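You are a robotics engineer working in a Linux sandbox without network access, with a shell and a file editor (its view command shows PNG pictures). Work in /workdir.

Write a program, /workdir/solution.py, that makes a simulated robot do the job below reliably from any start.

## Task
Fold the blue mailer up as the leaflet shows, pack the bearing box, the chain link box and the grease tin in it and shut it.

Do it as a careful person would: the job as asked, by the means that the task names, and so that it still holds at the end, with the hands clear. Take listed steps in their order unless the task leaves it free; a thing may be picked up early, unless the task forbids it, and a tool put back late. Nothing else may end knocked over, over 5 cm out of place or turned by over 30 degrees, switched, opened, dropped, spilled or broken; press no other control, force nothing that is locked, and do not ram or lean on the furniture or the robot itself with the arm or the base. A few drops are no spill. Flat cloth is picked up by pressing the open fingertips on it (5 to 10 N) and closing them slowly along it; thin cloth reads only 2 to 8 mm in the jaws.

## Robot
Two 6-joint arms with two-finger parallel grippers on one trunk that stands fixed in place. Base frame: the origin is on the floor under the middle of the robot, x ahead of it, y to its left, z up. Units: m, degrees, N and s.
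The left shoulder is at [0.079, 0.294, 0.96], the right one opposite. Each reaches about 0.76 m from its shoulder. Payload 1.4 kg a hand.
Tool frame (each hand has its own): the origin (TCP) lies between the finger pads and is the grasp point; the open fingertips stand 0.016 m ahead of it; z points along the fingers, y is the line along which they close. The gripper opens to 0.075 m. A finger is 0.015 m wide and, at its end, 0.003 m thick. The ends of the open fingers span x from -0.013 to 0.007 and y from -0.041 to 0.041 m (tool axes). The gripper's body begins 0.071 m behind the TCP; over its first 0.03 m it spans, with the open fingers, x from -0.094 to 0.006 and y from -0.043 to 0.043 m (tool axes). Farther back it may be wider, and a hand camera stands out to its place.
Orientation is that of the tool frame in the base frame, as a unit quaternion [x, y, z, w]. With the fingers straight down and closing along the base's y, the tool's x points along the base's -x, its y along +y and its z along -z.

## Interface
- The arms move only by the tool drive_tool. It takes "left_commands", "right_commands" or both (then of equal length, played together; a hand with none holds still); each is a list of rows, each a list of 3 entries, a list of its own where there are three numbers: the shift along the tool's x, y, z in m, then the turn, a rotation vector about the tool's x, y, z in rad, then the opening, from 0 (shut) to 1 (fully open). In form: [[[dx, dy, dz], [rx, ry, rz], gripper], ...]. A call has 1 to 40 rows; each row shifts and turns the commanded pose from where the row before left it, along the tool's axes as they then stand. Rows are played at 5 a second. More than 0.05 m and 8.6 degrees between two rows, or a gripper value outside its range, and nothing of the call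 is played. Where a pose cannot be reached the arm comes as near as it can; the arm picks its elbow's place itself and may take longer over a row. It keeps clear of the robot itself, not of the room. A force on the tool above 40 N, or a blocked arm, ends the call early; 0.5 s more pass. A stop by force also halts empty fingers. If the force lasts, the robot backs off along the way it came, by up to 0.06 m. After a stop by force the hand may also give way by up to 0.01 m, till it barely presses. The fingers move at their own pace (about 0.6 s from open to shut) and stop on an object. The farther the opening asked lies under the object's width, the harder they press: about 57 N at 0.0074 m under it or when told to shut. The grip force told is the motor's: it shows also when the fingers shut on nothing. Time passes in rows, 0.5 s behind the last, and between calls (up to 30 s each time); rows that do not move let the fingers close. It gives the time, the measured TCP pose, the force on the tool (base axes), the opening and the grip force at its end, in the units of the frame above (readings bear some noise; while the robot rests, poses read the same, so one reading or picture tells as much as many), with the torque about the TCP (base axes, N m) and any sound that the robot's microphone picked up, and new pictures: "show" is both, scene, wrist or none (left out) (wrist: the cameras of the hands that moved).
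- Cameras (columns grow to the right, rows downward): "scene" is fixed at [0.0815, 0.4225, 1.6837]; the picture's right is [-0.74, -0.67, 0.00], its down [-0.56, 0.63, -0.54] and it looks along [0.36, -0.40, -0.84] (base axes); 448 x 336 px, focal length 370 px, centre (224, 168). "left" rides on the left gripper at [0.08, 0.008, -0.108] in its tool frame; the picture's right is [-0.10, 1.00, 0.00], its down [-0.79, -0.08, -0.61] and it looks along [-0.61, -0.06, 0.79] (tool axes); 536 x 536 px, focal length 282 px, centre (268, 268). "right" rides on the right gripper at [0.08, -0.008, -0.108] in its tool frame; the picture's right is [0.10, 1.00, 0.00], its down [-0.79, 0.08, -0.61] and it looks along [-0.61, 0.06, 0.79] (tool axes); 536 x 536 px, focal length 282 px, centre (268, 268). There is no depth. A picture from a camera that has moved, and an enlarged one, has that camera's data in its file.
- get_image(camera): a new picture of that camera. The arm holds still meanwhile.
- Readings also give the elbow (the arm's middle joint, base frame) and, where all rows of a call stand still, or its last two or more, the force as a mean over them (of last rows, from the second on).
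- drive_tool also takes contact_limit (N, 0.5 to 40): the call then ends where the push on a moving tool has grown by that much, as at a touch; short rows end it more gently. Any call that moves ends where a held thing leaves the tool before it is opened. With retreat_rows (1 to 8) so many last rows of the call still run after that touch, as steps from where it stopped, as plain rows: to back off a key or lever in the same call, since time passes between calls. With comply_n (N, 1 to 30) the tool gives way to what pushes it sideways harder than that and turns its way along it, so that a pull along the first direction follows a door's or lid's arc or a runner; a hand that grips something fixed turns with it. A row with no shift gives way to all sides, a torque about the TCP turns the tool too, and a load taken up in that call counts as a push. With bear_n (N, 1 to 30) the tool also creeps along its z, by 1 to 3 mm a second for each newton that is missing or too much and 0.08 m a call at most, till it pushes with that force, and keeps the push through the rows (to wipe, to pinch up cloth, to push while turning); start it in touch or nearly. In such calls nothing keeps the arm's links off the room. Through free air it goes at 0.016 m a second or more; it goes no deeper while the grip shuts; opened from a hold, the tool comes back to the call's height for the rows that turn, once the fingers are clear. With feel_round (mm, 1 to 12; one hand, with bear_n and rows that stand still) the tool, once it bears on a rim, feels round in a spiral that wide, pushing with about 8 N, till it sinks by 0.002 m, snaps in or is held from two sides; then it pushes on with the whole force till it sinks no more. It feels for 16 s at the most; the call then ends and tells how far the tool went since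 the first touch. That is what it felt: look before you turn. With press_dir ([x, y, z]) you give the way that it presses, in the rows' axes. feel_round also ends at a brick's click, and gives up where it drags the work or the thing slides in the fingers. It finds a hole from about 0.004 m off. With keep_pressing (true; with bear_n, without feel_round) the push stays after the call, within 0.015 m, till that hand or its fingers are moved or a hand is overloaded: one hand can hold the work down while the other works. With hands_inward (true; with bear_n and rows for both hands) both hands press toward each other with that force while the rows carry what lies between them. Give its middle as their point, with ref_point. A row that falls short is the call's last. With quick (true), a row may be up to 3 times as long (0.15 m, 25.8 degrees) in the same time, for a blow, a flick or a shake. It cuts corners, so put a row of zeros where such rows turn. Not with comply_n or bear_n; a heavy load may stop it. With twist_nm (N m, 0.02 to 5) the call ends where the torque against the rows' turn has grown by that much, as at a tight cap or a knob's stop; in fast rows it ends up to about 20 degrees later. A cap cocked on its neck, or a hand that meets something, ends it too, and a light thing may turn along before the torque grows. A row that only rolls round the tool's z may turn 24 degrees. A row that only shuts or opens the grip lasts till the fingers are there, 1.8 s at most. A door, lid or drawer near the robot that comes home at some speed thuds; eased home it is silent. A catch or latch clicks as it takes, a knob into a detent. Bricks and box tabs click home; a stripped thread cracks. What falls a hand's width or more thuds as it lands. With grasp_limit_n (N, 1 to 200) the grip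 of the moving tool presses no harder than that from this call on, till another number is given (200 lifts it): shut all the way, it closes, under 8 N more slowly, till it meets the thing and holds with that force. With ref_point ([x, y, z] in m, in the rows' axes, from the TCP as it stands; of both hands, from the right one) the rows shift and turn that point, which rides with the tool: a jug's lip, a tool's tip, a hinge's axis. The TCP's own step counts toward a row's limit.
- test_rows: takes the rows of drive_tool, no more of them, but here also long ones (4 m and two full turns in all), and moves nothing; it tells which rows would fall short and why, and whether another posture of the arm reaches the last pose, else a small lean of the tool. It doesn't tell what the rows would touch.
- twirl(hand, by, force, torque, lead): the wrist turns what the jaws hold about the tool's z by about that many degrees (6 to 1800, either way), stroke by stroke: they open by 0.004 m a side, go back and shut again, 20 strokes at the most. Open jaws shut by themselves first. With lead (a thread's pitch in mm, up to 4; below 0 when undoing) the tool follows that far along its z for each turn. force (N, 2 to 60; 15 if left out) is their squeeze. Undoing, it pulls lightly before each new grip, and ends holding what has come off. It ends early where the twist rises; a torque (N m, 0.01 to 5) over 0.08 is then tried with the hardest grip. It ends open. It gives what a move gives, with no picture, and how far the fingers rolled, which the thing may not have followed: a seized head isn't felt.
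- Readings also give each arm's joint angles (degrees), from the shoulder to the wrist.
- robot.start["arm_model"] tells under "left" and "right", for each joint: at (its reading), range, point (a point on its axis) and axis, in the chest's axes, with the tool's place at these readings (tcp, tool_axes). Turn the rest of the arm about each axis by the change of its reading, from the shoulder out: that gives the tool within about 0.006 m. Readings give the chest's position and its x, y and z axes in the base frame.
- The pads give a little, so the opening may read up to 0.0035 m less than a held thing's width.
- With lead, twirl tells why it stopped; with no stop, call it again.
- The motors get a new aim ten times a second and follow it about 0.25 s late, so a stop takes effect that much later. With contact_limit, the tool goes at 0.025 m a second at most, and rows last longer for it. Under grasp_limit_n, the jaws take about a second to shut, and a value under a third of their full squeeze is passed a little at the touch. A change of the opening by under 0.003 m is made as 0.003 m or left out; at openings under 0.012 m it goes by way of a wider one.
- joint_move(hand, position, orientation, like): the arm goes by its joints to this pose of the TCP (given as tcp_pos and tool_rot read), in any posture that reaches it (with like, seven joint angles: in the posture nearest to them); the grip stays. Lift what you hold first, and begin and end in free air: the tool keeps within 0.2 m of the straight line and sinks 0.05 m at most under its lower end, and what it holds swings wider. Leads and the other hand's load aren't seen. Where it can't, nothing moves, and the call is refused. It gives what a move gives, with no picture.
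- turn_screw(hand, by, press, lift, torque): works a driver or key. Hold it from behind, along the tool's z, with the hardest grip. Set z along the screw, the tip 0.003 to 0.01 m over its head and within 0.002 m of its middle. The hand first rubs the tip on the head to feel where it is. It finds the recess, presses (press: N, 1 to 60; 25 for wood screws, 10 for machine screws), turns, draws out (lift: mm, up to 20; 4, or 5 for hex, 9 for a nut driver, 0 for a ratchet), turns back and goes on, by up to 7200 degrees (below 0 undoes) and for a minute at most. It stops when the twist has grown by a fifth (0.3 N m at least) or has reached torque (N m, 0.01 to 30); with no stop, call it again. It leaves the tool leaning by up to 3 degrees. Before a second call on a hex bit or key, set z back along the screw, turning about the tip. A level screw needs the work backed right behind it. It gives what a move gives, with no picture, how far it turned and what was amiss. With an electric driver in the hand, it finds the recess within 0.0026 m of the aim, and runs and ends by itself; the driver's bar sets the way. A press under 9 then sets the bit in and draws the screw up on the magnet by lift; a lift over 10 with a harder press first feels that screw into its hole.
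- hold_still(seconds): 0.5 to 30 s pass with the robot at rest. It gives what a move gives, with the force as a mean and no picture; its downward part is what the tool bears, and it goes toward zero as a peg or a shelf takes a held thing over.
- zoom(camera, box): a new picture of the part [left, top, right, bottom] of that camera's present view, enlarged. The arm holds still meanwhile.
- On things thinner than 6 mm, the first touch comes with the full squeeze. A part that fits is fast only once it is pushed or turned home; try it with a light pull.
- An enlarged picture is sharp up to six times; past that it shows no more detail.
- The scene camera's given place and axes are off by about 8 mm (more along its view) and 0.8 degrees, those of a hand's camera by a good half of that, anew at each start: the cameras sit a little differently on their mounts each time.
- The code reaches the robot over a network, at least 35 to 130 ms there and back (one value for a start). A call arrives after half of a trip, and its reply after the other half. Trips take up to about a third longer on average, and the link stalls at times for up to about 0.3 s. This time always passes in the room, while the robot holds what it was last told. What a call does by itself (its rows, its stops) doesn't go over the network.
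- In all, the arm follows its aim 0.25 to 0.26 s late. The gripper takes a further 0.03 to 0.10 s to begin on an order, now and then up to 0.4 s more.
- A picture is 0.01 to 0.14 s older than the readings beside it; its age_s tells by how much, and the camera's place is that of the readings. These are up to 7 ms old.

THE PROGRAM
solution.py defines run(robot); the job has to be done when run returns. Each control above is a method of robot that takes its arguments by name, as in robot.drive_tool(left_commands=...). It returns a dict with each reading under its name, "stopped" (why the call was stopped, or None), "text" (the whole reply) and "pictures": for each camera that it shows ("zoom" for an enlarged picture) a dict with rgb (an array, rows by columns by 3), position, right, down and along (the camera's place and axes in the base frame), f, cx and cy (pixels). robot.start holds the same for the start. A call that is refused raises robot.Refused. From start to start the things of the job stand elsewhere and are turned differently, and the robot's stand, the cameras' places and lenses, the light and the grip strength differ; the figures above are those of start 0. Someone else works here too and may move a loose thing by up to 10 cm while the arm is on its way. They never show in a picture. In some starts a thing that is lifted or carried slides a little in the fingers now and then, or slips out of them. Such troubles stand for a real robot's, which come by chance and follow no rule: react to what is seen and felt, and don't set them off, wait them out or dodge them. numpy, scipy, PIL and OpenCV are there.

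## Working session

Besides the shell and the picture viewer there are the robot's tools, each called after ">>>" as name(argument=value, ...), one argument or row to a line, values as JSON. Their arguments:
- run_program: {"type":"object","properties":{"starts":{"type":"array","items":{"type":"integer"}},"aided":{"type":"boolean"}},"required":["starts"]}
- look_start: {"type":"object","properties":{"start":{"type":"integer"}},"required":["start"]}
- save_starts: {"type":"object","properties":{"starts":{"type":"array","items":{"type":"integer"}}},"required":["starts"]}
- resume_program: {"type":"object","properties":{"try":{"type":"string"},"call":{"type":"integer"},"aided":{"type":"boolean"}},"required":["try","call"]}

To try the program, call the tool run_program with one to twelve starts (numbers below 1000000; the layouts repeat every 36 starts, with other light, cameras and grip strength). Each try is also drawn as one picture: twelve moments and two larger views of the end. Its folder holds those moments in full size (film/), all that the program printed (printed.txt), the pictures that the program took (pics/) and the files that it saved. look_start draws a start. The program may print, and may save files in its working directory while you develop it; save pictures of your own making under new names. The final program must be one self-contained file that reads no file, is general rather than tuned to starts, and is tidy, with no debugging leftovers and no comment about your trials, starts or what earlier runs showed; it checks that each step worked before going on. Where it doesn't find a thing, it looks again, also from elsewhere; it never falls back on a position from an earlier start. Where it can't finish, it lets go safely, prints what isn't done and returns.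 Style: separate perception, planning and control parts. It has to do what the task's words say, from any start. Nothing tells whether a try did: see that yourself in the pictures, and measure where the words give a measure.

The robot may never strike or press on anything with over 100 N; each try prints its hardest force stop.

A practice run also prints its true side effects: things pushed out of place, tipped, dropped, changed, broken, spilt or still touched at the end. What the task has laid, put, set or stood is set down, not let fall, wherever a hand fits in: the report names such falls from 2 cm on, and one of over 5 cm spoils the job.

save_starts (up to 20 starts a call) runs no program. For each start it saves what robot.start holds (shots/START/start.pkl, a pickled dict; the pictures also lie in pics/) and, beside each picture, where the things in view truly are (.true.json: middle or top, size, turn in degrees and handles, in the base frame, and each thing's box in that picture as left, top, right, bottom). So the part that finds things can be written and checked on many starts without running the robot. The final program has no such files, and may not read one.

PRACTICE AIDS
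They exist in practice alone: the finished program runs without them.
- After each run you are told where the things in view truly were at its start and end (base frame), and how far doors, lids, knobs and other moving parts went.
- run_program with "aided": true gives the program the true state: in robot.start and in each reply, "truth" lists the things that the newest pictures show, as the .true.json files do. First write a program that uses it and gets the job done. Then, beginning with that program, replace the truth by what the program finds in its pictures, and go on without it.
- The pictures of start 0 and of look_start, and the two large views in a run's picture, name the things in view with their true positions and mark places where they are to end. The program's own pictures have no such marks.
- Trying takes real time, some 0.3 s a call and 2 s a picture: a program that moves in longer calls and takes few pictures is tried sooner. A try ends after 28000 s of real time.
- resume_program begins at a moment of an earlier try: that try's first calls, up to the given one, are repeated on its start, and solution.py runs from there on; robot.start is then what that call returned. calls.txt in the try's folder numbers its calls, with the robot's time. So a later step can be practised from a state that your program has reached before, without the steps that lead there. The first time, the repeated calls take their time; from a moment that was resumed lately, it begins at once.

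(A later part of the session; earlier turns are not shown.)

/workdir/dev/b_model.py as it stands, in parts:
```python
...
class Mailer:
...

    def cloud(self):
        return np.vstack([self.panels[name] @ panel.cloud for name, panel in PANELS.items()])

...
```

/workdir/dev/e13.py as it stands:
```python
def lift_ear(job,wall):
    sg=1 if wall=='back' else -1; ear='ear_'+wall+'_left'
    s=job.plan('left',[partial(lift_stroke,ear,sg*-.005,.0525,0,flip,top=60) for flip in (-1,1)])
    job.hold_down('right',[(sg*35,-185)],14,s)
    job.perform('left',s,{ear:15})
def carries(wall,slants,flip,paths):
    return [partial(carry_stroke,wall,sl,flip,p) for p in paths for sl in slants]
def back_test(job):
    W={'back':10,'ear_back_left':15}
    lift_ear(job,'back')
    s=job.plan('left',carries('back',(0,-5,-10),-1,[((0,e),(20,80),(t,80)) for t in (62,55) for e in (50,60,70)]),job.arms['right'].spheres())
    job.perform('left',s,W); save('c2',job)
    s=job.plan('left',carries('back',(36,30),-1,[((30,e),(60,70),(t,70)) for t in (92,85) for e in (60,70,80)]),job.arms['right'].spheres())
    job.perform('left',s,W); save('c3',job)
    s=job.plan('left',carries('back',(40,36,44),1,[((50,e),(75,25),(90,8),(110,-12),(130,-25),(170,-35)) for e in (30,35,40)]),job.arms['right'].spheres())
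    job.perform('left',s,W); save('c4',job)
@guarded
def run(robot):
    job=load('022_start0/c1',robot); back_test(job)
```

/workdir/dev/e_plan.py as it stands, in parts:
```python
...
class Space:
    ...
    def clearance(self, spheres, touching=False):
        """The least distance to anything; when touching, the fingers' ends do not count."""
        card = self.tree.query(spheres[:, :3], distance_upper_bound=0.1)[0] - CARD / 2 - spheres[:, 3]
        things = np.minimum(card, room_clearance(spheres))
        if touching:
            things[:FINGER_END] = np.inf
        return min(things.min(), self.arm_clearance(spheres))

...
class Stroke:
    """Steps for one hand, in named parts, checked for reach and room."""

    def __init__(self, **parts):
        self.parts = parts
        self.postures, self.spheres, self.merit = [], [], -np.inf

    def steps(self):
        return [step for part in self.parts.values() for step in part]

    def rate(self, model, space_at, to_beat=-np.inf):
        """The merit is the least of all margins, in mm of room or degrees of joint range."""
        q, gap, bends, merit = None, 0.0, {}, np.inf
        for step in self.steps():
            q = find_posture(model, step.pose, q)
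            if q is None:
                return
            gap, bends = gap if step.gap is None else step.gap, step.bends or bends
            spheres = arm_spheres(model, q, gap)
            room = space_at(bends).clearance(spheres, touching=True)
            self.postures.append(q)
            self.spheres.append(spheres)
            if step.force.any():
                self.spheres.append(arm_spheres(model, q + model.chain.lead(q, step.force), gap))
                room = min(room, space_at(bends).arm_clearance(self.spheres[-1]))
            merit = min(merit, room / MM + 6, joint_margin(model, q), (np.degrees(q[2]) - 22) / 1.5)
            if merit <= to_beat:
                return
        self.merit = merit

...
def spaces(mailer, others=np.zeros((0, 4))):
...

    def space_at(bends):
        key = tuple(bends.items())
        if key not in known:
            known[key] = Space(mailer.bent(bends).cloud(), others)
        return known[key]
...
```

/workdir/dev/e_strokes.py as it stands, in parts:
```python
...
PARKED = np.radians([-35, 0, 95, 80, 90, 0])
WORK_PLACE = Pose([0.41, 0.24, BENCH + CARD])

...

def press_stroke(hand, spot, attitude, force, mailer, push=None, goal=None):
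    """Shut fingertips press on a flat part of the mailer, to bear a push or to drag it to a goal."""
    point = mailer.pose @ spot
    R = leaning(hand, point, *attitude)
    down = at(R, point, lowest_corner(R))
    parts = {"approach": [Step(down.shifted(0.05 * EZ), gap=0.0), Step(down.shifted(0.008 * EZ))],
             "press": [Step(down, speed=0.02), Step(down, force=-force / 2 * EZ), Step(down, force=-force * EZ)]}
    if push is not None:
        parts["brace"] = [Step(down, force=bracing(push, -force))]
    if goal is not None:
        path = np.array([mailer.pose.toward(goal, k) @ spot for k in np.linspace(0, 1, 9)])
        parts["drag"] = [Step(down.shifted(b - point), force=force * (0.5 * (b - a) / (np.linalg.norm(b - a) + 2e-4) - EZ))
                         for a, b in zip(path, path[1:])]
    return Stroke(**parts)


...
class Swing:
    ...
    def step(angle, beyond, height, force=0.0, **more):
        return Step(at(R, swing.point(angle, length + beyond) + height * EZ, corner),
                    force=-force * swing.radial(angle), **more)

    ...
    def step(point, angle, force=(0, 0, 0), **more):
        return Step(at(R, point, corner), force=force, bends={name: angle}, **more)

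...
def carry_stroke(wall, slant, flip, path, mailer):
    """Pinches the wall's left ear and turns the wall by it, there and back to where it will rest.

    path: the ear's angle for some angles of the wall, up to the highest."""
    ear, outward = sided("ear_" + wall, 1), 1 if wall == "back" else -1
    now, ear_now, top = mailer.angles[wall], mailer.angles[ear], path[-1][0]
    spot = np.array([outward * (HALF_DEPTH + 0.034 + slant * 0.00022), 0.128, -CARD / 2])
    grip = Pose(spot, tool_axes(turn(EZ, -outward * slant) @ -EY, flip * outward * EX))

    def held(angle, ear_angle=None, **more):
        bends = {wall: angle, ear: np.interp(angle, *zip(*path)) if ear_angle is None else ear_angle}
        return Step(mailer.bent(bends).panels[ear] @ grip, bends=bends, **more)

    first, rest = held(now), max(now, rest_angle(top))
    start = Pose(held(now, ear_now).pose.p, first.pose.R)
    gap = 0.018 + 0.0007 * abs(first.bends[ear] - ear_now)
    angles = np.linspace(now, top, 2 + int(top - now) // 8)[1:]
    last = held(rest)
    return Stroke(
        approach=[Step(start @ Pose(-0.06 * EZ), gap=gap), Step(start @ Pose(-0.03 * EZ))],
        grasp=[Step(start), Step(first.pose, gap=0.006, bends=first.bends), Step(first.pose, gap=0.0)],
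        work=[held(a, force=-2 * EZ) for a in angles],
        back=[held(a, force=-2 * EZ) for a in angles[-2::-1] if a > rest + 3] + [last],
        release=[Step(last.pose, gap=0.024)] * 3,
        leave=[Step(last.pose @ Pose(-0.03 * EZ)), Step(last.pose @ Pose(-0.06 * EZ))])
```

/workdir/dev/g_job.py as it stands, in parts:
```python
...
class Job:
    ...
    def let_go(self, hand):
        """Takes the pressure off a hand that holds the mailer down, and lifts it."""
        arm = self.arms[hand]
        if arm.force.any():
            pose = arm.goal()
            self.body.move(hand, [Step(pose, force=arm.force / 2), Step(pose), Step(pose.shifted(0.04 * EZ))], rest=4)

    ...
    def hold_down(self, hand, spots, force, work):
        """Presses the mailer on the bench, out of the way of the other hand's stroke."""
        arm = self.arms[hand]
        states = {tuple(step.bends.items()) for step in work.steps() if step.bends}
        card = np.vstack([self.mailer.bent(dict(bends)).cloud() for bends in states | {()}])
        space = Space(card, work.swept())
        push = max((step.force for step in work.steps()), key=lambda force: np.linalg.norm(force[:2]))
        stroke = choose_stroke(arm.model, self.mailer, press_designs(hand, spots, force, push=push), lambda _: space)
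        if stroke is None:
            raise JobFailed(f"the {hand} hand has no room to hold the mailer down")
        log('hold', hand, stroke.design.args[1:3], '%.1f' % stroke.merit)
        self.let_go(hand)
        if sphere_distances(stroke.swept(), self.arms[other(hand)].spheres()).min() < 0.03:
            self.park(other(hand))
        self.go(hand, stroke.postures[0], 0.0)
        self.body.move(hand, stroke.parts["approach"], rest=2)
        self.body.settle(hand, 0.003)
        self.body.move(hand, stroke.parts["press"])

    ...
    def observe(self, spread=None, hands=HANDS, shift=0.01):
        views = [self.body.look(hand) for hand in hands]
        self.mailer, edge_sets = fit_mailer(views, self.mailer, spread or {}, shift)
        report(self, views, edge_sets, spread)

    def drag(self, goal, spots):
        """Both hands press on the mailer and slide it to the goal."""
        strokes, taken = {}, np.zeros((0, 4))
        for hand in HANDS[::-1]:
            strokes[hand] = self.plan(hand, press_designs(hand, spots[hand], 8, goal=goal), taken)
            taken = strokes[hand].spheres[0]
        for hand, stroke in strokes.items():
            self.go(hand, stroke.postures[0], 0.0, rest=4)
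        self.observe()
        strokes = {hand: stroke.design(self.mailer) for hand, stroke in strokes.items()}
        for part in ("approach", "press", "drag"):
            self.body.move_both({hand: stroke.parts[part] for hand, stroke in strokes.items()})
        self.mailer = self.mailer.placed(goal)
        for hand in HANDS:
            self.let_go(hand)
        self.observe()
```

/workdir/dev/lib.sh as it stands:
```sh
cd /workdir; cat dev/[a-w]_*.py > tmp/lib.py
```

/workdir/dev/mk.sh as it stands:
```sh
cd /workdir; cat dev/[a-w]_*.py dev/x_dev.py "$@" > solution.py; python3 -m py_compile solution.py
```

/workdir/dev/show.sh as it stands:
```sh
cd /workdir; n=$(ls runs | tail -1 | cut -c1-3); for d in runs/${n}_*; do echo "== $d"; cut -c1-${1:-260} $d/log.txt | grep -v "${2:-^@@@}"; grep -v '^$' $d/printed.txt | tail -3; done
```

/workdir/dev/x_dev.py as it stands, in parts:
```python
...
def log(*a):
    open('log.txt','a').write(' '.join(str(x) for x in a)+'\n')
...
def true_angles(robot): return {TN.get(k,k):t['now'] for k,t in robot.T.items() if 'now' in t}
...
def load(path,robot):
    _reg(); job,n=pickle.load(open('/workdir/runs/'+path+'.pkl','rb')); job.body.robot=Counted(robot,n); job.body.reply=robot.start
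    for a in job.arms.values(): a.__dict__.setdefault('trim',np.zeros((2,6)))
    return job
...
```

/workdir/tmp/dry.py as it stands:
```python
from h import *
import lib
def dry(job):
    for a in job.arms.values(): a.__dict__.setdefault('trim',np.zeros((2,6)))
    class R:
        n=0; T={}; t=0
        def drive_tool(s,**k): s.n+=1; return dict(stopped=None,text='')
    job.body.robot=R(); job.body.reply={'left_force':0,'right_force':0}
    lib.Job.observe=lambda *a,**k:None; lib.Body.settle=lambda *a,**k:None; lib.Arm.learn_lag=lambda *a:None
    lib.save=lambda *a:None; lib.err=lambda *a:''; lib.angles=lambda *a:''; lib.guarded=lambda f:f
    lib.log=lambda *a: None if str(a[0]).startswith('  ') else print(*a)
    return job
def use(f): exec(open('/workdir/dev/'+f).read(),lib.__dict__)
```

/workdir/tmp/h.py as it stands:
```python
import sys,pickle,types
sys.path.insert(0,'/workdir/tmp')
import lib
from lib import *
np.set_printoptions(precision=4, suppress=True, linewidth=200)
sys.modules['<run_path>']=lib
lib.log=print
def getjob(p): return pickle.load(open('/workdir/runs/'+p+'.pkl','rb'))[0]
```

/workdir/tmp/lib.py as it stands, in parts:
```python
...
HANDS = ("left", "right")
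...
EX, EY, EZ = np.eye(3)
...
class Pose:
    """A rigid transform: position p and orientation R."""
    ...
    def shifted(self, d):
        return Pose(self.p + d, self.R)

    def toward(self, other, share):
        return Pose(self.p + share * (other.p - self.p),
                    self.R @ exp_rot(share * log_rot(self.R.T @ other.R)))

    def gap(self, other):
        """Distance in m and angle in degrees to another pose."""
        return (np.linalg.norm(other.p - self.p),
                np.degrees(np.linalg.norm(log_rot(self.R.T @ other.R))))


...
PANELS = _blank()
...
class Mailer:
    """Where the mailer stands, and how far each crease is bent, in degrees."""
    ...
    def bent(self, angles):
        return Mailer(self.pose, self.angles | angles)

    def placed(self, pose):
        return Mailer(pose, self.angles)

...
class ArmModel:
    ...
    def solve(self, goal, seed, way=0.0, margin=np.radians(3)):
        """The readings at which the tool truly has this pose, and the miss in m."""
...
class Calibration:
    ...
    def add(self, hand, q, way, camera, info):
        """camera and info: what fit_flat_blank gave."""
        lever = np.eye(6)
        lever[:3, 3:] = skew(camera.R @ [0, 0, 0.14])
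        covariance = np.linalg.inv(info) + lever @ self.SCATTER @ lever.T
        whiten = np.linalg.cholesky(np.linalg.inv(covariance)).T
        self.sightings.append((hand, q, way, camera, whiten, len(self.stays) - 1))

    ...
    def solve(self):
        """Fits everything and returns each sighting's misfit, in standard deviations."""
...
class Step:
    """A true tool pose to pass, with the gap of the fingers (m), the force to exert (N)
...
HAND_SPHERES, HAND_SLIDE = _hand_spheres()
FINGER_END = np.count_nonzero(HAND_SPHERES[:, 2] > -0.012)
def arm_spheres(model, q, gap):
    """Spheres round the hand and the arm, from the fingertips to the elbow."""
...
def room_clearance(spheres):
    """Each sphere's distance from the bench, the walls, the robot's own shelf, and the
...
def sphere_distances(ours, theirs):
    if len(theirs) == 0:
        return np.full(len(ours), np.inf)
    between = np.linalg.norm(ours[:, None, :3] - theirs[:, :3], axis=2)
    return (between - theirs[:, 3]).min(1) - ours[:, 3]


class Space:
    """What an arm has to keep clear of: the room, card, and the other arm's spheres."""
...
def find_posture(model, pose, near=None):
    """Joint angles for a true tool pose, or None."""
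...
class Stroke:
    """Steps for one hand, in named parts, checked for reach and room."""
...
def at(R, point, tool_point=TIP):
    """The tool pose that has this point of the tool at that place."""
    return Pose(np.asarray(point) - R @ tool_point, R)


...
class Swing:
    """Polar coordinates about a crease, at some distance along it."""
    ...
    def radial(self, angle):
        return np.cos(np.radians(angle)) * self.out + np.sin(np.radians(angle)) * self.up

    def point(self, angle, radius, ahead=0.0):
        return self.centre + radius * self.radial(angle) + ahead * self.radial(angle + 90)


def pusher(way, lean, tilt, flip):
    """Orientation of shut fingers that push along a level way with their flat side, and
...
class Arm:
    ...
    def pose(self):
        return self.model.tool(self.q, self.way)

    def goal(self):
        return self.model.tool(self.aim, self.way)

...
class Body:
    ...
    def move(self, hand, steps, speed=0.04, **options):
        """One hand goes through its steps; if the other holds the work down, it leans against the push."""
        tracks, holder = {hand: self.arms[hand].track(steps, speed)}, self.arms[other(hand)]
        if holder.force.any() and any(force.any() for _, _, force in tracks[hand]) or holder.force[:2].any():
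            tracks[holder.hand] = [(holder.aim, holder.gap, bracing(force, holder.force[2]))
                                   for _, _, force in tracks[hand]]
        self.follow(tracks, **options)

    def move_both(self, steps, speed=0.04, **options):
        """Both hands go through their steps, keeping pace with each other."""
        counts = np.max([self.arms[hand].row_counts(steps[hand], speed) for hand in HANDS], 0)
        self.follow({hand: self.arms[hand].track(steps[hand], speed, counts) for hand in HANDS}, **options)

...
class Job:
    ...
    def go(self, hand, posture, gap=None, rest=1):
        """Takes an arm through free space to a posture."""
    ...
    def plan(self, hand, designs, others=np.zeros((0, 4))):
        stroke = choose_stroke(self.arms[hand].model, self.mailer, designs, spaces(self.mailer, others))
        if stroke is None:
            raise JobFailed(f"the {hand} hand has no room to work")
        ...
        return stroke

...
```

```bash
cd /workdir; python3 - <<'E'
s=open('/workdir/dev/e_strokes.py').read()
s=s.replace("WORK_PLACE = Pose([0.41, 0.24,","WORK_PLACE = Pose([0.39, 0.24,")
s=s.replace('''    last = held(rest)
''','''    last = held(rest)

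    def off(step, distance):
        return step.pose.shifted(distance * mailer.bent(step.bends).panels[ear].R[:, 1])

''')
s=s.replace('''    start = Pose(held(now, ear_now).pose.p, first.pose.R)
''','''    start = held(now, ear_now)
    start.pose.R = first.pose.R
''')
s=s.replace('''[Step(start @ Pose(-0.06 * EZ), gap=gap), Step(start @ Pose(-0.03 * EZ))]''','''[Step(off(start, 0.052), gap=gap), Step(off(start, 0.038))]''')
s=s.replace('grasp=[Step(start), ','grasp=[Step(start.pose), ')
s=s.replace('''[Step(last.pose @ Pose(-0.03 * EZ)), Step(last.pose @ Pose(-0.06 * EZ))]''','''[Step(off(last, 0.025)), Step(off(last, 0.05))]''')
a=s.index("        path = np.array([mailer.pose.toward"); b=s.index("    return Stroke(**parts)")
s=s[:a]+"        parts[\"drag\"] = drag_steps(down, spot, force, mailer.pose, goal)\n"+s[b:]
s=s.replace('''def press_stroke(''','''def drag_steps(pose, spot, force, start, goal):
    path = np.array([start.toward(goal, k) @ spot for k in np.linspace(0, 1, 7)])
    return [Step(pose.shifted(b - path[0]), force=force * (0.6 * (b - a) / (np.linalg.norm(b - a) + 2e-4) - EZ))
            for a, b in zip(path, path[1:])]


def press_stroke(''')
open('/workdir/dev/e_strokes.py','w').write(s)
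s=open('/workdir/dev/g_job.py').read()
a=s.index('''        for part in ("approach", "press", "drag"):'''); 
s=s[:a]+'''        for part in ("approach", "press"):
            self.body.move_both({hand: stroke.parts[part] for hand, stroke in strokes.items()})
        for _ in range(4):
            distance, angle = self.mailer.pose.gap(goal)
            if distance < 0.004 and angle < 1.5:
                break
            self.body.move_both({hand: drag_steps(self.arms[hand].goal(), stroke.design.args[1], 8, self.mailer.pose, goal)
                                 for hand, stroke in strokes.items()}, rest=3)
            self.mailer = self.mailer.placed(goal)
            self.observe()
        for hand in HANDS:
            self.let_go(hand)


'''
open('/workdir/dev/g_job.py','w').write(s)
E
cat > tmp/t.py <<'E'
from dry import *
job=dry(getjob('022_start0/c1')); job.mailer=Mailer(WORK_PLACE); use('e13.py'); lib.back_test(job)
E
sh dev/lib.sh; cd tmp; time python3 t.py
```

```text
plan left lift_stroke ('ear_back_left', -0.005, 0.0525, 0, -1) 28.3
hold right (array([ 0.035, -0.185,  0.   ]), (0, 0, -90)) 12.2
plan left carry_stroke ('back', 0, -1, ((0, 70), (20, 80), (62, 80))) 6.4
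plan left carry_stroke ('back', 36, -1, ((30, 60), (60, 70), (85, 70))) 8.5
plan left carry_stroke ('back', 44, 1, ((50, 35), (75, 25), (90, 8), (110, -12), (130, -25), (170, -35))) 6.0
real	0m3.087s
user	0m3.158s
sys	0m0.075s
```

```bash
cd /workdir; cat >> tmp/dry.py <<'E'
def why(job,hand,design,others=np.zeros((0,4)),thr=14):
    model=job.arms[hand].model; s=design(job.mailer); q=None; gap=0; bends={}; out=[]
    for part,steps in s.parts.items():
      for k,st in enumerate(steps):
        q2=find_posture(model,st.pose,q)
        if q2 is None:
            qq,miss=model.solve(st.pose,q if q is not None else np.r_[0,.6,1.5,1,1.5,0]); out.append(f'{part}{k}:IK{np.degrees(qq).round().astype(int).tolist()}'); q=qq; continue
        q=q2; gap=gap if st.gap is None else st.gap; bends=st.bends or bends
        S=arm_spheres(model,q,gap); B=job.mailer.bent(bends); n=len(HAND_SPHERES)
        best=min(((cKDTree(B.panels[nm]@p.cloud).query(S[FINGER_END:,:3])[0]-.0015-S[FINGER_END:,3]).min(),nm,int((cKDTree(B.panels[nm]@p.cloud).query(S[FINGER_END:,:3])[0]-S[FINGER_END:,3]).argmin())+FINGER_END) for nm,p in PANELS.items())
        nm=lambda i:str((HAND_SPHERES[i,:3]*1e3).round().astype(int).tolist()).replace(' ','') if i<n else f'link{i-n}'
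        rc=room_clearance(S); rc[:FINGER_END]=9
        lim=np.degrees(np.minimum(q-model.chain.limits[:,0],model.chain.limits[:,1]-q)); lim[2]=(np.degrees(q[2])-22)/1.5
        oc=sphere_distances(S,others)-Space.ARM_MARGIN
        c=[(best[0]*1e3+6,best[1]+nm(best[2])),(rc.min()*1e3+6,'room'+nm(rc.argmin())),(lim.min(),f'j{lim.argmin()}'),(oc.min()*1e3+6,'arm'+nm(oc.argmin()))]
        out+=[f'{part}{k}:{w}={v:.0f}' for v,w in c if v<thr]
    print(design.args,' '.join(out))
E
cat > tmp/t.py <<'E'
from dry import *
job=dry(getjob('022_start0/c1')); M=Mailer(WORK_PLACE)
job.mailer=M.bent({'ear_back_left':28}); why(job,'left',partial(carry_stroke,'back',0,-1,((0,70),(20,80),(62,80))))
job.mailer=M.bent({'ear_back_left':55,'back':29}); why(job,'left',partial(carry_stroke,'back',36,-1,((30,70),(60,70),(92,70))))
job.mailer=M.bent({'ear_back_left':50,'back':46}); why(job,'left',partial(carry_stroke,'back',40,1,((50, 35), (75, 25), (90, 8), (110, -12), (130, -25), (170, -35))))
E
cd tmp; python3 t.py
```

```text
('back', 0, -1, ((0, 70), (20, 80), (62, 80))) grasp1:ear_back_left[1,5,-19]=9 grasp2:ear_back_left[1,5,-19]=6 work0:ear_back_left[1,5,-19]=6 work1:ear_back_left[1,5,-19]=6 work2:ear_back_left[1,5,-19]=6 work3:ear_back_left[1,5,-19]=6 work4:ear_back_left[1,5,-19]=6 work5:ear_back_left[1,5,-19]=6 work6:ear_back_left[1,5,-19]=6 work7:ear_back_left[1,5,-19]=6 work7:room[88,0,-116]=11 back0:ear_back_left[1,5,-19]=6 back1:ear_back_left[1,5,-19]=6 back2:ear_back_left[1,5,-19]=6 back3:ear_back_left[1,5,-19]=6
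('back', 36, -1, ((30, 70), (60, 70), (92, 70))) approach0:j3=13 grasp1:ear_back_left[1,5,-19]=10 grasp2:ear_back_left[1,5,-19]=8 work0:ear_back_left[1,5,-19]=8 work1:ear_back_left[1,5,-19]=8 work2:ear_back_left[1,5,-19]=8 work3:ear_back_left[1,5,-19]=8 work4:ear_back_left[1,5,-19]=8 work5:ear_back_left[1,5,-19]=8 work6:ear_back_left[1,5,-19]=8 work7:ear_back_left[1,5,-19]=8 back0:ear_back_left[1,5,-19]=8 back1:ear_back_left[1,5,-19]=8 back2:ear_back_left[1,5,-19]=8 back3:ear_back_left[1,5,-19]=8 back4:ear_back_left[1,5,-19]=8 back5:ear_back_left[1,5,-19]=8
('back', 40, 1, ((50, 35), (75, 25), (90, 8), (110, -12), (130, -25), (170, -35))) approach0:j3=12 approach1:j5=13 grasp0:j5=9 grasp1:ear_back_left[-7,-5,-19]=11 grasp1:j5=9 grasp2:ear_back_left[-7,-5,-19]=9 grasp2:j5=9 work0:ear_back_left[-7,-5,-19]=9 work1:ear_back_left[-7,-5,-19]=9 work2:ear_back_left[-7,-5,-19]=9 work3:ear_back_left[-7,-5,-19]=9 work4:ear_back_left[-7,-5,-19]=9 work5:ear_back_left[-7,-5,-19]=9 work6:ear_back_left[-7,-5,-19]=9 work7:ear_back_left[-7,-5,-19]=9 work8:ear_back_left[-7,-5,-19]=9 work9:ear_back_left[-7,-5,-19]=9 work10:ear_back_left[-7,-5,-19]=9 work11:ear_back_left[-7,-5,-19]=9 work12:ear_back_left[-7,-5,-19]=9 work13:ear_back_left[-7,-5,-19]=9 work14:ear_back_left[-7,-5,-19]=9 work15:ear_back_left[-7,-5,-19]=9 back0:ear_back_left[-7,-5,-19]=9 back1:ear_back_left[-7,-5,-19]=9 back2:ear_back_left[-7,-5,-19]=9 back3:ear_back_left[-7,-5,-19]=9 back4:ear_back_left[-7,-5,-19]=9 back5:ear_back_left[-7,-5,-19]=9 back6:ear_back_left[-7,-5,-19]=9 back7:ear_back_left[-7,-5,-19]=9 back8:ear_back_left[-7,-5,-19]=9 back9:ear_back_left[-7,-5,-19]=9 leave1:roomlink3=-1
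```

```bash
cd /workdir; python3 - <<'E'
s=open('/workdir/dev/b_model.py').read()
s=s.replace('''    def cloud(self):
        return np.vstack([self.panels[name] @ panel.cloud for name, panel in PANELS.items()])''','''    def cloud(self, without=()):
        return np.vstack([self.panels[name] @ panel.cloud for name, panel in PANELS.items() if name not in without])''')
open('/workdir/dev/b_model.py','w').write(s)
s=open('/workdir/dev/e_plan.py').read()
s=s.replace('''    """Steps for one hand, in named parts, checked for reach and room."""

    def __init__(self, **parts):
        self.parts = parts
''','''    """Steps for one hand, in named parts, checked for reach and room; it may touch the handled panels."""

    def __init__(self, handled=(), **parts):
        self.handled, self.parts = handled, parts
''')
s=s.replace("room = space_at(bends).clearance(spheres, touching=True)","space = space_at(bends, self.handled)\n            room = space.clearance(spheres, touching=True)").replace("space_at(bends).arm_clearance","space.arm_clearance")
s=s.replace('''    def space_at(bends):
        key = tuple(bends.items())''','''    def space_at(bends, handled):
        key = tuple(bends.items()), handled''').replace("mailer.bent(bends).cloud(), others","mailer.bent(bends).cloud(handled), others")
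open('/workdir/dev/e_plan.py','w').write(s)
s=open('/workdir/dev/g_job.py').read()
s=s.replace("lambda _: space","lambda *_: space")
open('/workdir/dev/g_job.py','w').write(s)
s=open('/workdir/dev/e_strokes.py').read()
s=s.replace('''    return Stroke(
        approach=[Step(off(start''','''    return Stroke(
        handled=(ear,),
        approach=[Step(off(start''')
s=s.replace('''[Step(off(last, 0.025)), Step(off(last, 0.05))]''','''[Step(off(last, 0.015) @ Pose(-0.03 * EZ))]''')
open('/workdir/dev/e_strokes.py','w').write(s)
s=open('/workdir/tmp/dry.py').read()
s=s.replace("for nm,p in PANELS.items())","for nm,p in PANELS.items() if nm not in s.handled)")
s=s.replace("    print(design.args,' '.join(out))","    seen=set(); out=[o for o in out if not (o.split(':')[1] in seen or seen.add(o.split(':')[1]))]\n    print(design.args,' '.join(out))")
open('/workdir/tmp/dry.py','w').write(s)
s=open('/workdir/dev/e13.py').read()
s=s.replace("job=load('022_start0/c1',robot); back_test(job)","job=load('022_start0/c1',robot); job.drag(WORK_PLACE,{'left':[(20,125)],'right':[(20,-125)]}); back_test(job)")
open('/workdir/dev/e13.py','w').write(s)
E
cat > tmp/t.py <<'E'
from dry import *
job=dry(getjob('022_start0/c1')); job.mailer=Mailer(WORK_PLACE); use('e13.py'); lib.back_test(job)
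E
sh dev/lib.sh; cd tmp; python3 t.py; cd ..; sh dev/mk.sh dev/e13.py
```

```text
plan left lift_stroke ('ear_back_left', -0.005, 0.0525, 0, -1) 28.3
hold right (array([ 0.035, -0.185,  0.   ]), (0, 0, -90)) 12.2
plan left carry_stroke ('back', -5, -1, ((0, 60), (20, 80), (55, 80))) 13.8
plan left carry_stroke ('back', 36, -1, ((30, 80), (60, 70), (92, 70))) 12.1
plan left carry_stroke ('back', 40, 1, ((50, 30), (75, 25), (90, 8), (110, -12), (130, -25), (170, -35))) 9.2
```

>>> resume_program(
  try="022_start0",
  call=57,
  aided=true,
)

```text
start 0: the program ran to its end; ended at 130 s after 6 calls; force stops 0; side effects: spares mailer right side is still touched; spares mailer left side is still touched; picture: runs/027_start0/film.png
truly, at the start (base frame, m): blue mailer middle [0.488, 0.246, 0.741], turned -85.0 degrees; bearing box middle [0.511, -0.099, 0.752], turned -27.0 degrees; blue mailer inside top [0.492, 0.246, 0.743], turned -85.0 degrees; chain link box middle [0.473, -0.162, 0.752], turned -34.0 degrees; grease tin middle [0.436, -0.224, 0.753], turned -31.0 degrees; blue mailer front wall middle [0.401, 0.238, 0.741], turned to 0.0 degrees (shut 90.0, open 0.0); blue mailer right front ear middle [0.412, 0.124, 0.741], turned to -0.0 degrees (shut 90.0, open 0.0); blue mailer left front ear middle [0.392, 0.353, 0.741], turned to -0.0 degrees (shut 90.0, open 0.0); blue mailer right outer wall middle [0.499, 0.121, 0.741], turned to -0.0 degrees (shut 90.0, open 0.0); blue mailer right wall top middle [0.502, 0.087, 0.741], turned to 0.0 degrees (shut 90.0, open 0.0); blue mailer left outer wall middle [0.477, 0.37, 0.741], turned to -0.0 degrees (shut 90.0, open 0.0); blue mailer right inner wall middle [0.505, 0.053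, 0.741], turned to 0.0 degrees (shut 90.0, open 0.0); blue mailer back wall middle [0.576, 0.254, 0.741], turned to -0.0 degrees (shut 90.0, open 0.0); blue mailer left wall top middle [0.474, 0.405, 0.741], turned to 0.0 degrees (shut 90.0, open 0.0); blue mailer right back ear middle [0.584, 0.139, 0.741], turned to 0.0 degrees (shut 90.0, open 0.0); blue mailer left inner wall middle [0.471, 0.439, 0.741], turned to 0.0 degrees (shut 90.0, open 0.0)
truly, at the end (base frame, m): blue mailer middle [0.422, 0.241, 0.741], turned -87.0 degrees; blue mailer inside top [0.426, 0.241, 0.743], turned -87.0 degrees; blue mailer right outer wall middle [0.429, 0.116, 0.741], turned to -0.0 degrees (shut 90.0, open 0.0); blue mailer left outer wall middle [0.416, 0.366, 0.741], turned to -0.0 degrees (shut 90.0, open 0.0); blue mailer right wall top middle [0.431, 0.081, 0.741], turned to 0.1 degrees (shut 90.0, open 0.0); blue mailer left wall top middle [0.414, 0.4, 0.741], turned to 0.1 degrees (shut 90.0, open 0.0); blue mailer left back ear middle [0.503, 0.36, 0.742], turned to 0.0 degrees (shut 90.0, open 0.0); blue mailer right inner wall middle [0.433, 0.047, 0.742], turned to -0.0 degrees (shut 90.0, open 0.0); blue mailer left inner wall middle [0.412, 0.435, 0.742], turned to -0.0 degrees (shut 90.0, open 0.0); blue mailer right back ear middle [0.515, 0.131, 0.742], turned to 0.0 degrees (shut 90.0, open 0.0); blue mailer right front ear middle [0.342, 0.121, 0.742], turned to 0.0 degrees (shut 90.0, open 0.0); blue mailer left front ear middle [0.33, 0.351, 0.742], turned to 0.0 degrees (shut 90.0, open 0.0); blue mailer back wall middle [0.51, 0.246, 0.742], turned to 0.0 degrees (shut 90.0, open 0.0); blue mailer right lid wing middle [0.603, 0.145, 0.742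], turned to 0.0 degrees (shut 90.0, open 0.0); blue mailer front wall middle [0.335, 0.236, 0.742], turned to 0.0 degrees (shut 90.0, open 0.0); blue mailer lid middle [0.597, 0.25, 0.742], turned to -0.0 degrees (shut 90.0, open 0.0)
truly, parts that move: blue mailer front wall turns from 90 (shut) to 0 (open) degrees: 0 at the start, 0 to 0 on the way, 0 at the end; blue mailer right front ear turns from 90 (shut) to 0 (open) degrees: -0 at the start, -0 to -0 on the way, 0 at the end; blue mailer left front ear turns from 90 (shut) to 0 (open) degrees: -0 at the start, -0 to -0 on the way, 0 at the end; blue mailer right outer wall turns from 90 (shut) to 0 (open) degrees: -0 at the start, -0 to -0 on the way, -0 at the end; blue mailer right wall top turns from 90 (shut) to 0 (open) degrees: 0 at the start, 0 to 0.1 on the way, 0.1 at the end; blue mailer left outer wall turns from 90 (shut) to 0 (open) degrees: -0 at the start, -0 to -0 on the way, -0 at the end; blue mailer right inner wall turns from 90 (shut) to 0 (open) degrees: 0 at the start, 0 to 0 on the way, -0 at the end; blue mailer back wall turns from 90 (shut) to 0 (open) degrees: -0 at the start, -0 to -0 on the way, 0 at the end
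```

```bash
cd /workdir; sh dev/show.sh 230
```

```text
== runs/027_start0
plan right press_stroke ('right', array([ 0.02 , -0.125,  0.   ]), (28, 0, 0), 8) 24.9
plan left press_stroke ('left', array([0.02 , 0.125, 0.   ]), (0, 0, 0), 8) 36.0
  see#61 [0.4143 0.2376] 2.3 158/176 210/223 | M=[0.422, 0.241, 0.742] 3.0 t0 
Traceback (most recent call last):
  File "solution.py", line 1486, in run
    try: f(robot)
         ~^^^^^^^
  File "solution.py", line 1507, in run
    job=load('022_start0/c1',robot); job.drag(WORK_PLACE,{'left':[(20,125)],'right':[(20,-125)]}); back_test(job)
                                     ~~~~~~~~^^^^^^^^^^^^^^^^^^^^^^^^^^^^^^^^^^^^^^^^^^^^^^^^^^^^
  File "solution.py", line 1434, in drag
    self.body.move_both({hand: drag_steps(self.arms[hand].goal(), stroke.design.args[1], 8, self.mailer.pose, goal)
                                                                  ^^^^^^^^^^^^^
AttributeError: 'Stroke' object has no attribute 'design'
```

```bash
cd /workdir; python3 - <<'E'
s=open('/workdir/dev/g_job.py').read()
s=s.replace('''        strokes = {hand: stroke.design(self.mailer) for hand, stroke in strokes.items()}
''','')
s=s.replace("{hand: stroke.parts[part] for hand, stroke in strokes.items()}","{hand: stroke.design(self.mailer).parts[part] for hand, stroke in strokes.items()}")
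open('/workdir/dev/g_job.py','w').write(s)
E
cat > tmp/t.py <<'E'
from dry import *
job=dry(getjob('022_start0/c1')); use('e13.py'); lib.load=lambda *a:job; lib.run(None)
E
sh dev/lib.sh; cd tmp; python3 t.py | tail -2; cd ..; sh dev/mk.sh dev/e13.py
```

```text
plan left carry_stroke ('back', 36, -1, ((30, 80), (60, 70), (92, 70))) 12.1
plan left carry_stroke ('back', 40, 1, ((50, 30), (75, 25), (90, 8), (110, -12), (130, -25), (170, -35))) 9.2
```

>>> resume_program(
  try="022_start0",
  call=57,
  aided=true,
)

```text
start 0: the program ran to its end; ended at 199 s after 47 calls; force stops 0; side effects: spares mailer right inner is still touched; picture: runs/028_start0/film.png
truly, at the start (base frame, m): blue mailer middle [0.488, 0.246, 0.741], turned -85.0 degrees; bearing box middle [0.511, -0.099, 0.752], turned -27.0 degrees; blue mailer inside top [0.492, 0.246, 0.743], turned -85.0 degrees; chain link box middle [0.473, -0.162, 0.752], turned -34.0 degrees; grease tin middle [0.436, -0.224, 0.753], turned -31.0 degrees; blue mailer front wall middle [0.401, 0.238, 0.741], turned to 0.0 degrees (shut 90.0, open 0.0); blue mailer right front ear middle [0.412, 0.124, 0.741], turned to -0.0 degrees (shut 90.0, open 0.0); blue mailer left front ear middle [0.392, 0.353, 0.741], turned to -0.0 degrees (shut 90.0, open 0.0); blue mailer right outer wall middle [0.499, 0.121, 0.741], turned to -0.0 degrees (shut 90.0, open 0.0); blue mailer right wall top middle [0.502, 0.087, 0.741], turned to 0.0 degrees (shut 90.0, open 0.0); blue mailer left outer wall middle [0.477, 0.37, 0.741], turned to -0.0 degrees (shut 90.0, open 0.0); blue mailer right inner wall middle [0.505, 0.053, 0.741], turned to 0.0 degrees (shut 90.0, open 0.0); blue mailer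 back wall middle [0.576, 0.254, 0.741], turned to -0.0 degrees (shut 90.0, open 0.0); blue mailer left wall top middle [0.474, 0.405, 0.741], turned to 0.0 degrees (shut 90.0, open 0.0); blue mailer right back ear middle [0.584, 0.139, 0.741], turned to 0.0 degrees (shut 90.0, open 0.0); blue mailer left inner wall middle [0.471, 0.439, 0.741], turned to 0.0 degrees (shut 90.0, open 0.0)
truly, at the end (base frame, m): blue mailer middle [0.403, 0.237, 0.742], turned -91.0 degrees; bearing box middle [0.511, -0.099, 0.752], turned -27.0 degrees; blue mailer inside top [0.407, 0.237, 0.743], turned -91.0 degrees; chain link box middle [0.473, -0.162, 0.752], turned -34.0 degrees; grease tin middle [0.436, -0.224, 0.753], turned -31.0 degrees; blue mailer right inner wall middle [0.399, 0.043, 0.741], turned to 0.2 degrees (shut 90.0, open 0.0); blue mailer right wall top middle [0.4, 0.077, 0.741], turned to -0.1 degrees (shut 90.0, open 0.0); blue mailer right outer wall middle [0.4, 0.112, 0.742], turned to -0.0 degrees (shut 90.0, open 0.0); blue mailer right back ear middle [0.487, 0.12, 0.742], turned to 0.0 degrees (shut 90.0, open 0.0); blue mailer left back ear middle [0.492, 0.35, 0.742], turned to 0.0 degrees (shut 90.0, open 0.0); blue mailer left outer wall middle [0.405, 0.362, 0.742], turned to 0.0 degrees (shut 90.0, open 0.0); blue mailer left wall top middle [0.406, 0.396, 0.742], turned to 0.1 degrees (shut 90.0, open 0.0); blue mailer left inner wall middle [0.406, 0.431, 0.742], turned to -0.0 degrees (shut 90.0, open 0.0); blue mailer right front ear middle [0.314, 0.123, 0.742], turned to 0.0 degrees (shut 90.0, open 0.0); blue mailer back wall middle [0.491, 0.235, 0.742], turned to 0.0 degrees (shut 90.0, open 0.0); blue mailer left front ear middle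 [0.318, 0.353, 0.742], turned to 0.0 degrees (shut 90.0, open 0.0)
truly, parts that move: blue mailer front wall turns from 90 (shut) to 0 (open) degrees: 0 at the start, 0 to 0 on the way, 0 at the end; blue mailer right front ear turns from 90 (shut) to 0 (open) degrees: -0 at the start, -0 to -0 on the way, 0 at the end; blue mailer left front ear turns from 90 (shut) to 0 (open) degrees: -0 at the start, -0 to -0 on the way, 0 at the end; blue mailer right outer wall turns from 90 (shut) to 0 (open) degrees: -0 at the start, -0 to -0 on the way, -0 at the end; blue mailer right wall top turns from 90 (shut) to 0 (open) degrees: 0 at the start, -0.1 to 0.1 on the way, -0.1 at the end; blue mailer left outer wall turns from 90 (shut) to 0 (open) degrees: -0 at the start, -0 to -0 on the way, 0 at the end; blue mailer right inner wall turns from 90 (shut) to 0 (open) degrees: 0 at the start, 0 to 0.2 on the way, 0.2 at the end; blue mailer back wall turns from 90 (shut) to 0 (open) degrees: -0 at the start, -0 to -0 on the way, 0 at the end
```

```bash
cd /workdir; sh dev/show.sh 200
```

```text
== runs/028_start0
plan right press_stroke ('right', array([ 0.02 , -0.125,  0.   ]), (28, 0, 0), 8) 24.9
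plan left press_stroke ('left', array([0.02 , 0.125, 0.   ]), (0, 0, 0), 8) 36.0
  see#61 [0.4147 0.2376] 2.3 156/176 214/224 | M=[0.422, 0.241, 0.742] 3.0 t0 
  see#66 [0.386  0.2374] 2.6 121/124 164/178 | M=[0.396, 0.239, 0.741] 3.0 t0 
  see#69 [0.3941 0.2423] -1.6 108/127 172/187 | M=[0.402, 0.244, 0.741] -1.0 t0 
  see#72 [0.3897 0.2386] -0.4 109/114 172/184 | M=[0.399, 0.242, 0.741] 0.0 t0 
plan left lift_stroke ('ear_back_left', -0.005, 0.0525, 0, -1) 28.2
hold right (array([ 0.035, -0.185,  0.   ]), (0, 0, -90)) 13.5
      settle [-0.19 -0.73  0.92 -0.56  0.12 -0.06] 3.0
      settle [ 0.01 -0.33 -0.98  0.54  0.42 -0.06] 7.7
  see#81 [0.3921 0.2384] -0.1 103/119 ebL=0(0) | M=[0.399, 0.242, 0.742] 0.0 t0 
      settle [-0.18 -0.03 -0.07  0.01  0.01 -0.04] 1.5
      settle [ 0.12 -0.13 -0.07  0.01  0.01 -0.04] 1.7
      settle [-0.18  0.17 -0.67  0.51  0.01 -0.04] 2.3
      settle [ 0.02  0.07 -0.57  0.21 -0.09 -0.24] 2.8
    approach left err [1.5 1.3 2.5] F [-4.0, -0.9, 0.0] #86 M=[0.399, 0.242, 0.742] 0.0 t0 
    work left err [ -1.  -16.9 -12.7] F [1.6, 1.5, -0.6] #87 M=[0.399, 0.242, 0.742] 0.0 t0 
    leave left err [ 2.  -1.7  0.8] F [-0.3, 0.5, -0.8] #88 M=[0.399, 0.242, 0.742] 0.0 t0 
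  see#90 [0.3924 0.239 ] -0.1 121/127 83/105 ebL=2(0) | M=[0.399, 0.242, 0.742] 0.0 t0 
plan left carry_stroke ('back', 0, -1, ((0, 70), (20, 80), (55, 80))) 8.5
  see#92 [0.3928 0.2394] 0.0 95/106 back=-1(0) ebL=-2(0) | M=[0.399, 0.242, 0.742] 0.0 t0 
      settle [ 0.81  2.46  1.73 -3.55 -0.29  0.04] 28.4
      settle [ 0.51  2.26  1.53 -3.25 -0.79 -0.26] 25.4
      settle [ 0.31  2.66  0.73 -2.45 -1.19 -0.46] 24.7
      settle [ 0.21  2.66  0.63 -2.35 -1.19 -0.46] 24.1
    approach left err [ 0.1  5.1 22. ] F [1.0, 7.3, 25.5] #97 M=[0.399, 0.242, 0.742] 0.0 t0 
    grasp left err [-12.7 -20.9 -11.7] F [3.1, 0.3, -1.2] #98 M=[0.403, 0.237, 0.742] -1.0 t0 
    work left err [-14.4  -3.4 -13.5] F [1.3, -0.4, 2.1] #99 M=[0.403, 0.237, 0.742] -1.0 t0 
    back left err [-1.7 -1.9 -1.1] F [-3.7, 0.5, 1.2] #100 M=[0.403, 0.237, 0.742] -1.0 t0 
    release left err [-4.  -1.1 -1.8] F [-3.4, -0.1, 0.8] #101 M=[0.403, 0.237, 0.742] -1.0 t0 
    leave left err [-4.8  0.4 -2.8] F [2.6, -0.3, -0.9] #102 M=[0.403, 0.237, 0.742] -1.0 t0 
  see#104 [0.3949 0.234 ] -1.5 131/155 84/104 back=-0(0) ebL=63(0) | M=[0.403, 0.237, 0.742] -1.0 t0 
CHECKPOINT c2 104 t 198.3
Traceback (most recent call last):
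  File "solution.py", line 1485, in run
    try: f(robot)
         ~^^^^^^^
  File "solution.py", line 1506, in run
    job=load('022_start0/c1',robot); job.drag(WORK_PLACE,{'left':[(20,125)],'right':[(20,-125)]}); back_test(job)
                                                                                                   ~~~~~~~~~^^^^^
  File "solution.py", line 1500, in back_test
    s=job.plan('left',carries('back',(36,30),-1,[((30,e),(60,70),(t,70)) for t in (92,85) for e in (60,70,80)]),job.arms['right'].spheres())
  File "solution.py", line 1349, in plan
    raise JobFailed(f"the {hand} hand has no room to work")
<run_path>.JobFailed: the left hand has no room to work
```

```bash
cd /workdir; cat > dev/e15.py <<'E'
@guarded
def run(robot):
    job=load('028_start0/c2',robot); body=job.body; robot=body.robot; h='left'; arm=job.arms[h]; L=.0525
    job.mailer=Mailer(job.mailer.pose)
    for ear,al,variant in (('ear_back_left',-.005,'A'),('ear_back_left',-.005,'B'),('ear_front_left',.005,'A'),('ear_front_left',.005,'B'),('inner_left',0,'B')):
        L=.0525 if 'ear' in ear else .0608
        s=job.plan(h,[partial(lift_stroke,ear,al,L,0,-1)])
        job.go(h,s.postures[0],0.,rest=4); job.observe({},[h])
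        sw=Swing(job.mailer,ear,al); R,c=pusher(-sw.out,0,-4,-1); out=[]
        def st(a,b,z,f=0,dn=0,**k): return Step(at(R,sw.point(a,L+b)+z*EZ,c),force=-f*sw.radial(a)-dn*EZ,**k)
        def rep(n):
            p=arm.pose()@c-sw.centre; F=np.array(body.reply[h+'_force'])
            out.append('%s[r%.1f z%.1f F%.1f,%.1f th%.1f]'%(n,(p@sw.out-L)*1e3,p[2]*1e3+1.5,F@sw.out,F[2],true_angles(robot).get(ear,-99)))
        body.move(h,[st(0,.004,.005)],rest=2); rep('ap')
        if variant=='A':
            body.move(h,[st(0,.004,-.0035,speed=.015)]); rep('dn')
            body.move(h,[st(0,-.002,-.0035,6,speed=.01)]); rep('in')
            body.move(h,[st(0,-.002,-.002,6,speed=.003)]); rep('ed')
        else:
            body.move(h,[st(0,.004,-.002,speed=.015),st(0,.004,-.003,0,4)]); rep('dn')
            body.move(h,[st(0,-.002,-.003,7,1.5,speed=.01)]); rep('in')
            body.move(h,[st(0,-.002,-.002,7,speed=.003)]); rep('ed')
        for a in (3,6,9): body.move(h,[st(a,-.002,-.0015,6,speed=.02)]); rep('a%d'%a)
        body.move(h,[st(9,.012,0),st(9,.012,.04)])
        log(ear,variant,*out)
E
sh dev/mk.sh dev/e15.py
```

```text
(no output)
```

>>> resume_program(
  try="028_start0",
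  call=104,
  aided=true,
)

```text
start 0: the program ran to its end; ended at 273 s after 50 calls; force stops 0; side effects: spares mailer right inner is still touched; picture: runs/029_start0/film.png
truly, at the start (base frame, m): blue mailer middle [0.488, 0.246, 0.741], turned -85.0 degrees; bearing box middle [0.511, -0.099, 0.752], turned -27.0 degrees; blue mailer inside top [0.492, 0.246, 0.743], turned -85.0 degrees; chain link box middle [0.473, -0.162, 0.752], turned -34.0 degrees; grease tin middle [0.436, -0.224, 0.753], turned -31.0 degrees; blue mailer front wall middle [0.401, 0.238, 0.741], turned to 0.0 degrees (shut 90.0, open 0.0); blue mailer right front ear middle [0.412, 0.124, 0.741], turned to -0.0 degrees (shut 90.0, open 0.0); blue mailer left front ear middle [0.392, 0.353, 0.741], turned to -0.0 degrees (shut 90.0, open 0.0); blue mailer right outer wall middle [0.499, 0.121, 0.741], turned to -0.0 degrees (shut 90.0, open 0.0); blue mailer right wall top middle [0.502, 0.087, 0.741], turned to 0.0 degrees (shut 90.0, open 0.0); blue mailer left outer wall middle [0.477, 0.37, 0.741], turned to -0.0 degrees (shut 90.0, open 0.0); blue mailer right inner wall middle [0.505, 0.053, 0.741], turned to 0.0 degrees (shut 90.0, open 0.0); blue mailer back wall middle [0.576, 0.254, 0.741], turned to -0.0 degrees (shut 90.0, open 0.0); blue mailer left wall top middle [0.474, 0.405, 0.741], turned to 0.0 degrees (shut 90.0, open 0.0); blue mailer right back ear middle [0.584, 0.139, 0.741], turned to 0.0 degrees (shut 90.0, open 0.0); blue mailer left inner wall middle [0.471, 0.439, 0.741], turned to 0.0 degrees (shut 90.0, open 0.0)
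truly, at the end (base frame, m): blue mailer middle [0.396, 0.235, 0.742], turned -89.0 degrees; bearing box middle [0.511, -0.099, 0.752], turned -27.0 degrees; blue mailer inside top [0.4, 0.235, 0.743], turned -89.0 degrees; chain link box middle [0.473, -0.162, 0.752], turned -34.0 degrees; grease tin middle [0.436, -0.224, 0.753], turned -31.0 degrees; blue mailer right inner wall middle [0.4, 0.04, 0.741], turned to 0.3 degrees (shut 90.0, open 0.0); blue mailer right wall top middle [0.399, 0.075, 0.741], turned to -0.3 degrees (shut 90.0, open 0.0); blue mailer right outer wall middle [0.398, 0.11, 0.742], turned to -0.0 degrees (shut 90.0, open 0.0); blue mailer left inner wall middle [0.391, 0.429, 0.743], turned to 0.9 degrees (shut 90.0, open 0.0); blue mailer right back ear middle [0.485, 0.122, 0.742], turned to 0.1 degrees (shut 90.0, open 0.0); blue mailer left wall top middle [0.392, 0.394, 0.742], turned to 0.8 degrees (shut 90.0, open 0.0); blue mailer left outer wall middle [0.393, 0.36, 0.742], turned to 0.4 degrees (shut 90.0, open 0.0); blue mailer right front ear middle [0.312, 0.118, 0.742], turned to 0.1 degrees (shut 90.0, open 0.0); blue mailer left back ear middle [0.48, 0.351, 0.742], turned to 0.3 degrees (shut 90.0, open 0.0); blue mailer left front ear middle [0.306, 0.348, 0.742], turned to 0.0 degrees (shut 90.0, open 0.0); blue mailer right lid wing middle [0.573, 0.133, 0.742], turned to 0.1 degrees (shut 90.0, open 0.0)
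truly, parts that move: blue mailer front wall turns from 90 (shut) to 0 (open) degrees: 0 at the start, -0.1 to 0.2 on the way, 0.2 at the end; blue mailer right front ear turns from 90 (shut) to 0 (open) degrees: -0 at the start, -0 to 0.1 on the way, 0.1 at the end; blue mailer left front ear turns from 90 (shut) to 0 (open) degrees: -0 at the start, -0 to 13.7 on the way, 0 at the end; blue mailer right outer wall turns from 90 (shut) to 0 (open) degrees: -0 at the start, -0 to -0 on the way, -0 at the end; blue mailer right wall top turns from 90 (shut) to 0 (open) degrees: 0 at the start, -0.3 to 0.1 on the way, -0.3 at the end; blue mailer left outer wall turns from 90 (shut) to 0 (open) degrees: -0 at the start, -0 to 1.1 on the way, 0.4 at the end; blue mailer right inner wall turns from 90 (shut) to 0 (open) degrees: 0 at the start, 0 to 0.3 on the way, 0.3 at the end; blue mailer back wall turns from 90 (shut) to 0 (open) degrees: -0 at the start, -0 to -0 on the way, 0 at the end
```

```bash
cd /workdir; sh dev/show.sh 300 '^plan'
```

```text
== runs/029_start0
  see#106 [0.3944 0.2329] -1.9 103/119 | M=[0.403, 0.237, 0.742] -1.0 t0 
ear_back_left A ap[r4.6 z5.3 F0.8,1.2 th0.0] dn[r4.9 z-1.0 F-0.2,3.9 th0.0] in[r-3.1 z-1.0 F6.4,-0.1 th-0.0] ed[r-3.7 z0.6 F5.1,-0.3 th1.7] a3[r-3.4 z2.4 F5.8,-1.9 th3.4] a6[r-3.3 z2.8 F6.1,-1.1 th3.7] a9[r-3.3 z5.1 F6.7,-1.3 th6.3]
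  see#116 [0.3956 0.2335] -1.9 104/120 | M=[0.403, 0.237, 0.742] -1.0 t0 
ear_back_left B ap[r4.3 z5.7 F-0.2,0.4 th0.3] dn[r4.4 z-1.6 F0.5,6.8 th0.3] in[r-4.2 z-1.2 F6.7,1.8 th0.2] ed[r-4.1 z-0.4 F7.5,-0.6 th0.3] a3[r-3.6 z1.1 F5.7,-2.0 th2.6] a6[r-3.5 z2.6 F6.0,-2.1 th3.4] a9[r-3.9 z5.0 F5.4,-1.1 th6.6]
  see#126 [0.3954 0.2336] -1.4 99/104 | M=[0.403, 0.237, 0.742] -1.0 t0 
ear_front_left A ap[r6.0 z9.2 F-0.3,1.3 th0.0] dn[r6.9 z0.2 F0.4,2.1 th0.0] in[r-2.8 z-1.3 F6.3,0.2 th-0.0] ed[r-4.6 z-0.3 F6.7,-1.2 th1.6] a3[r-4.6 z2.4 F4.9,-1.6 th4.1] a6[r-5.3 z4.9 F5.6,-1.3 th6.9] a9[r-5.8 z7.5 F5.0,-2.2 th10.1]
  see#136 [0.3925 0.2332] -0.8 102/106 | M=[0.4, 0.236, 0.742] 0.0 t0 
ear_front_left B ap[r4.6 z6.2 F-0.2,1.2 th-0.0] dn[r3.5 z-4.9 F-0.3,1.1 th-0.0] in[r-4.6 z-4.7 F7.5,-2.6 th0.6] ed[r-6.4 z-1.3 F4.7,-2.1 th4.2] a3[r-6.4 z2.0 F4.9,-1.7 th7.7] a6[r-6.7 z4.6 F4.1,-1.9 th10.9] a9[r-7.3 z7.2 F4.8,-1.1 th13.7]
  see#146 [0.3887 0.2318] 0.9 123/145 | M=[0.396, 0.235, 0.742] 1.0 t0 
inner_left B ap[r4.1 z6.2 F-0.1,1.4 th-0.0] dn[r3.6 z-1.4 F0.5,8.4 th-0.0] in[r-4.1 z-1.2 F6.2,1.3 th-0.0] ed[r-4.6 z-0.9 F6.4,-0.7 th0.0] a3[r-4.7 z1.8 F4.8,-1.9 th1.1] a6[r-4.7 z5.3 F4.8,-1.5 th2.3] a9[r-5.3 z8.3 F6.0,-1.4 th3.3]
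```

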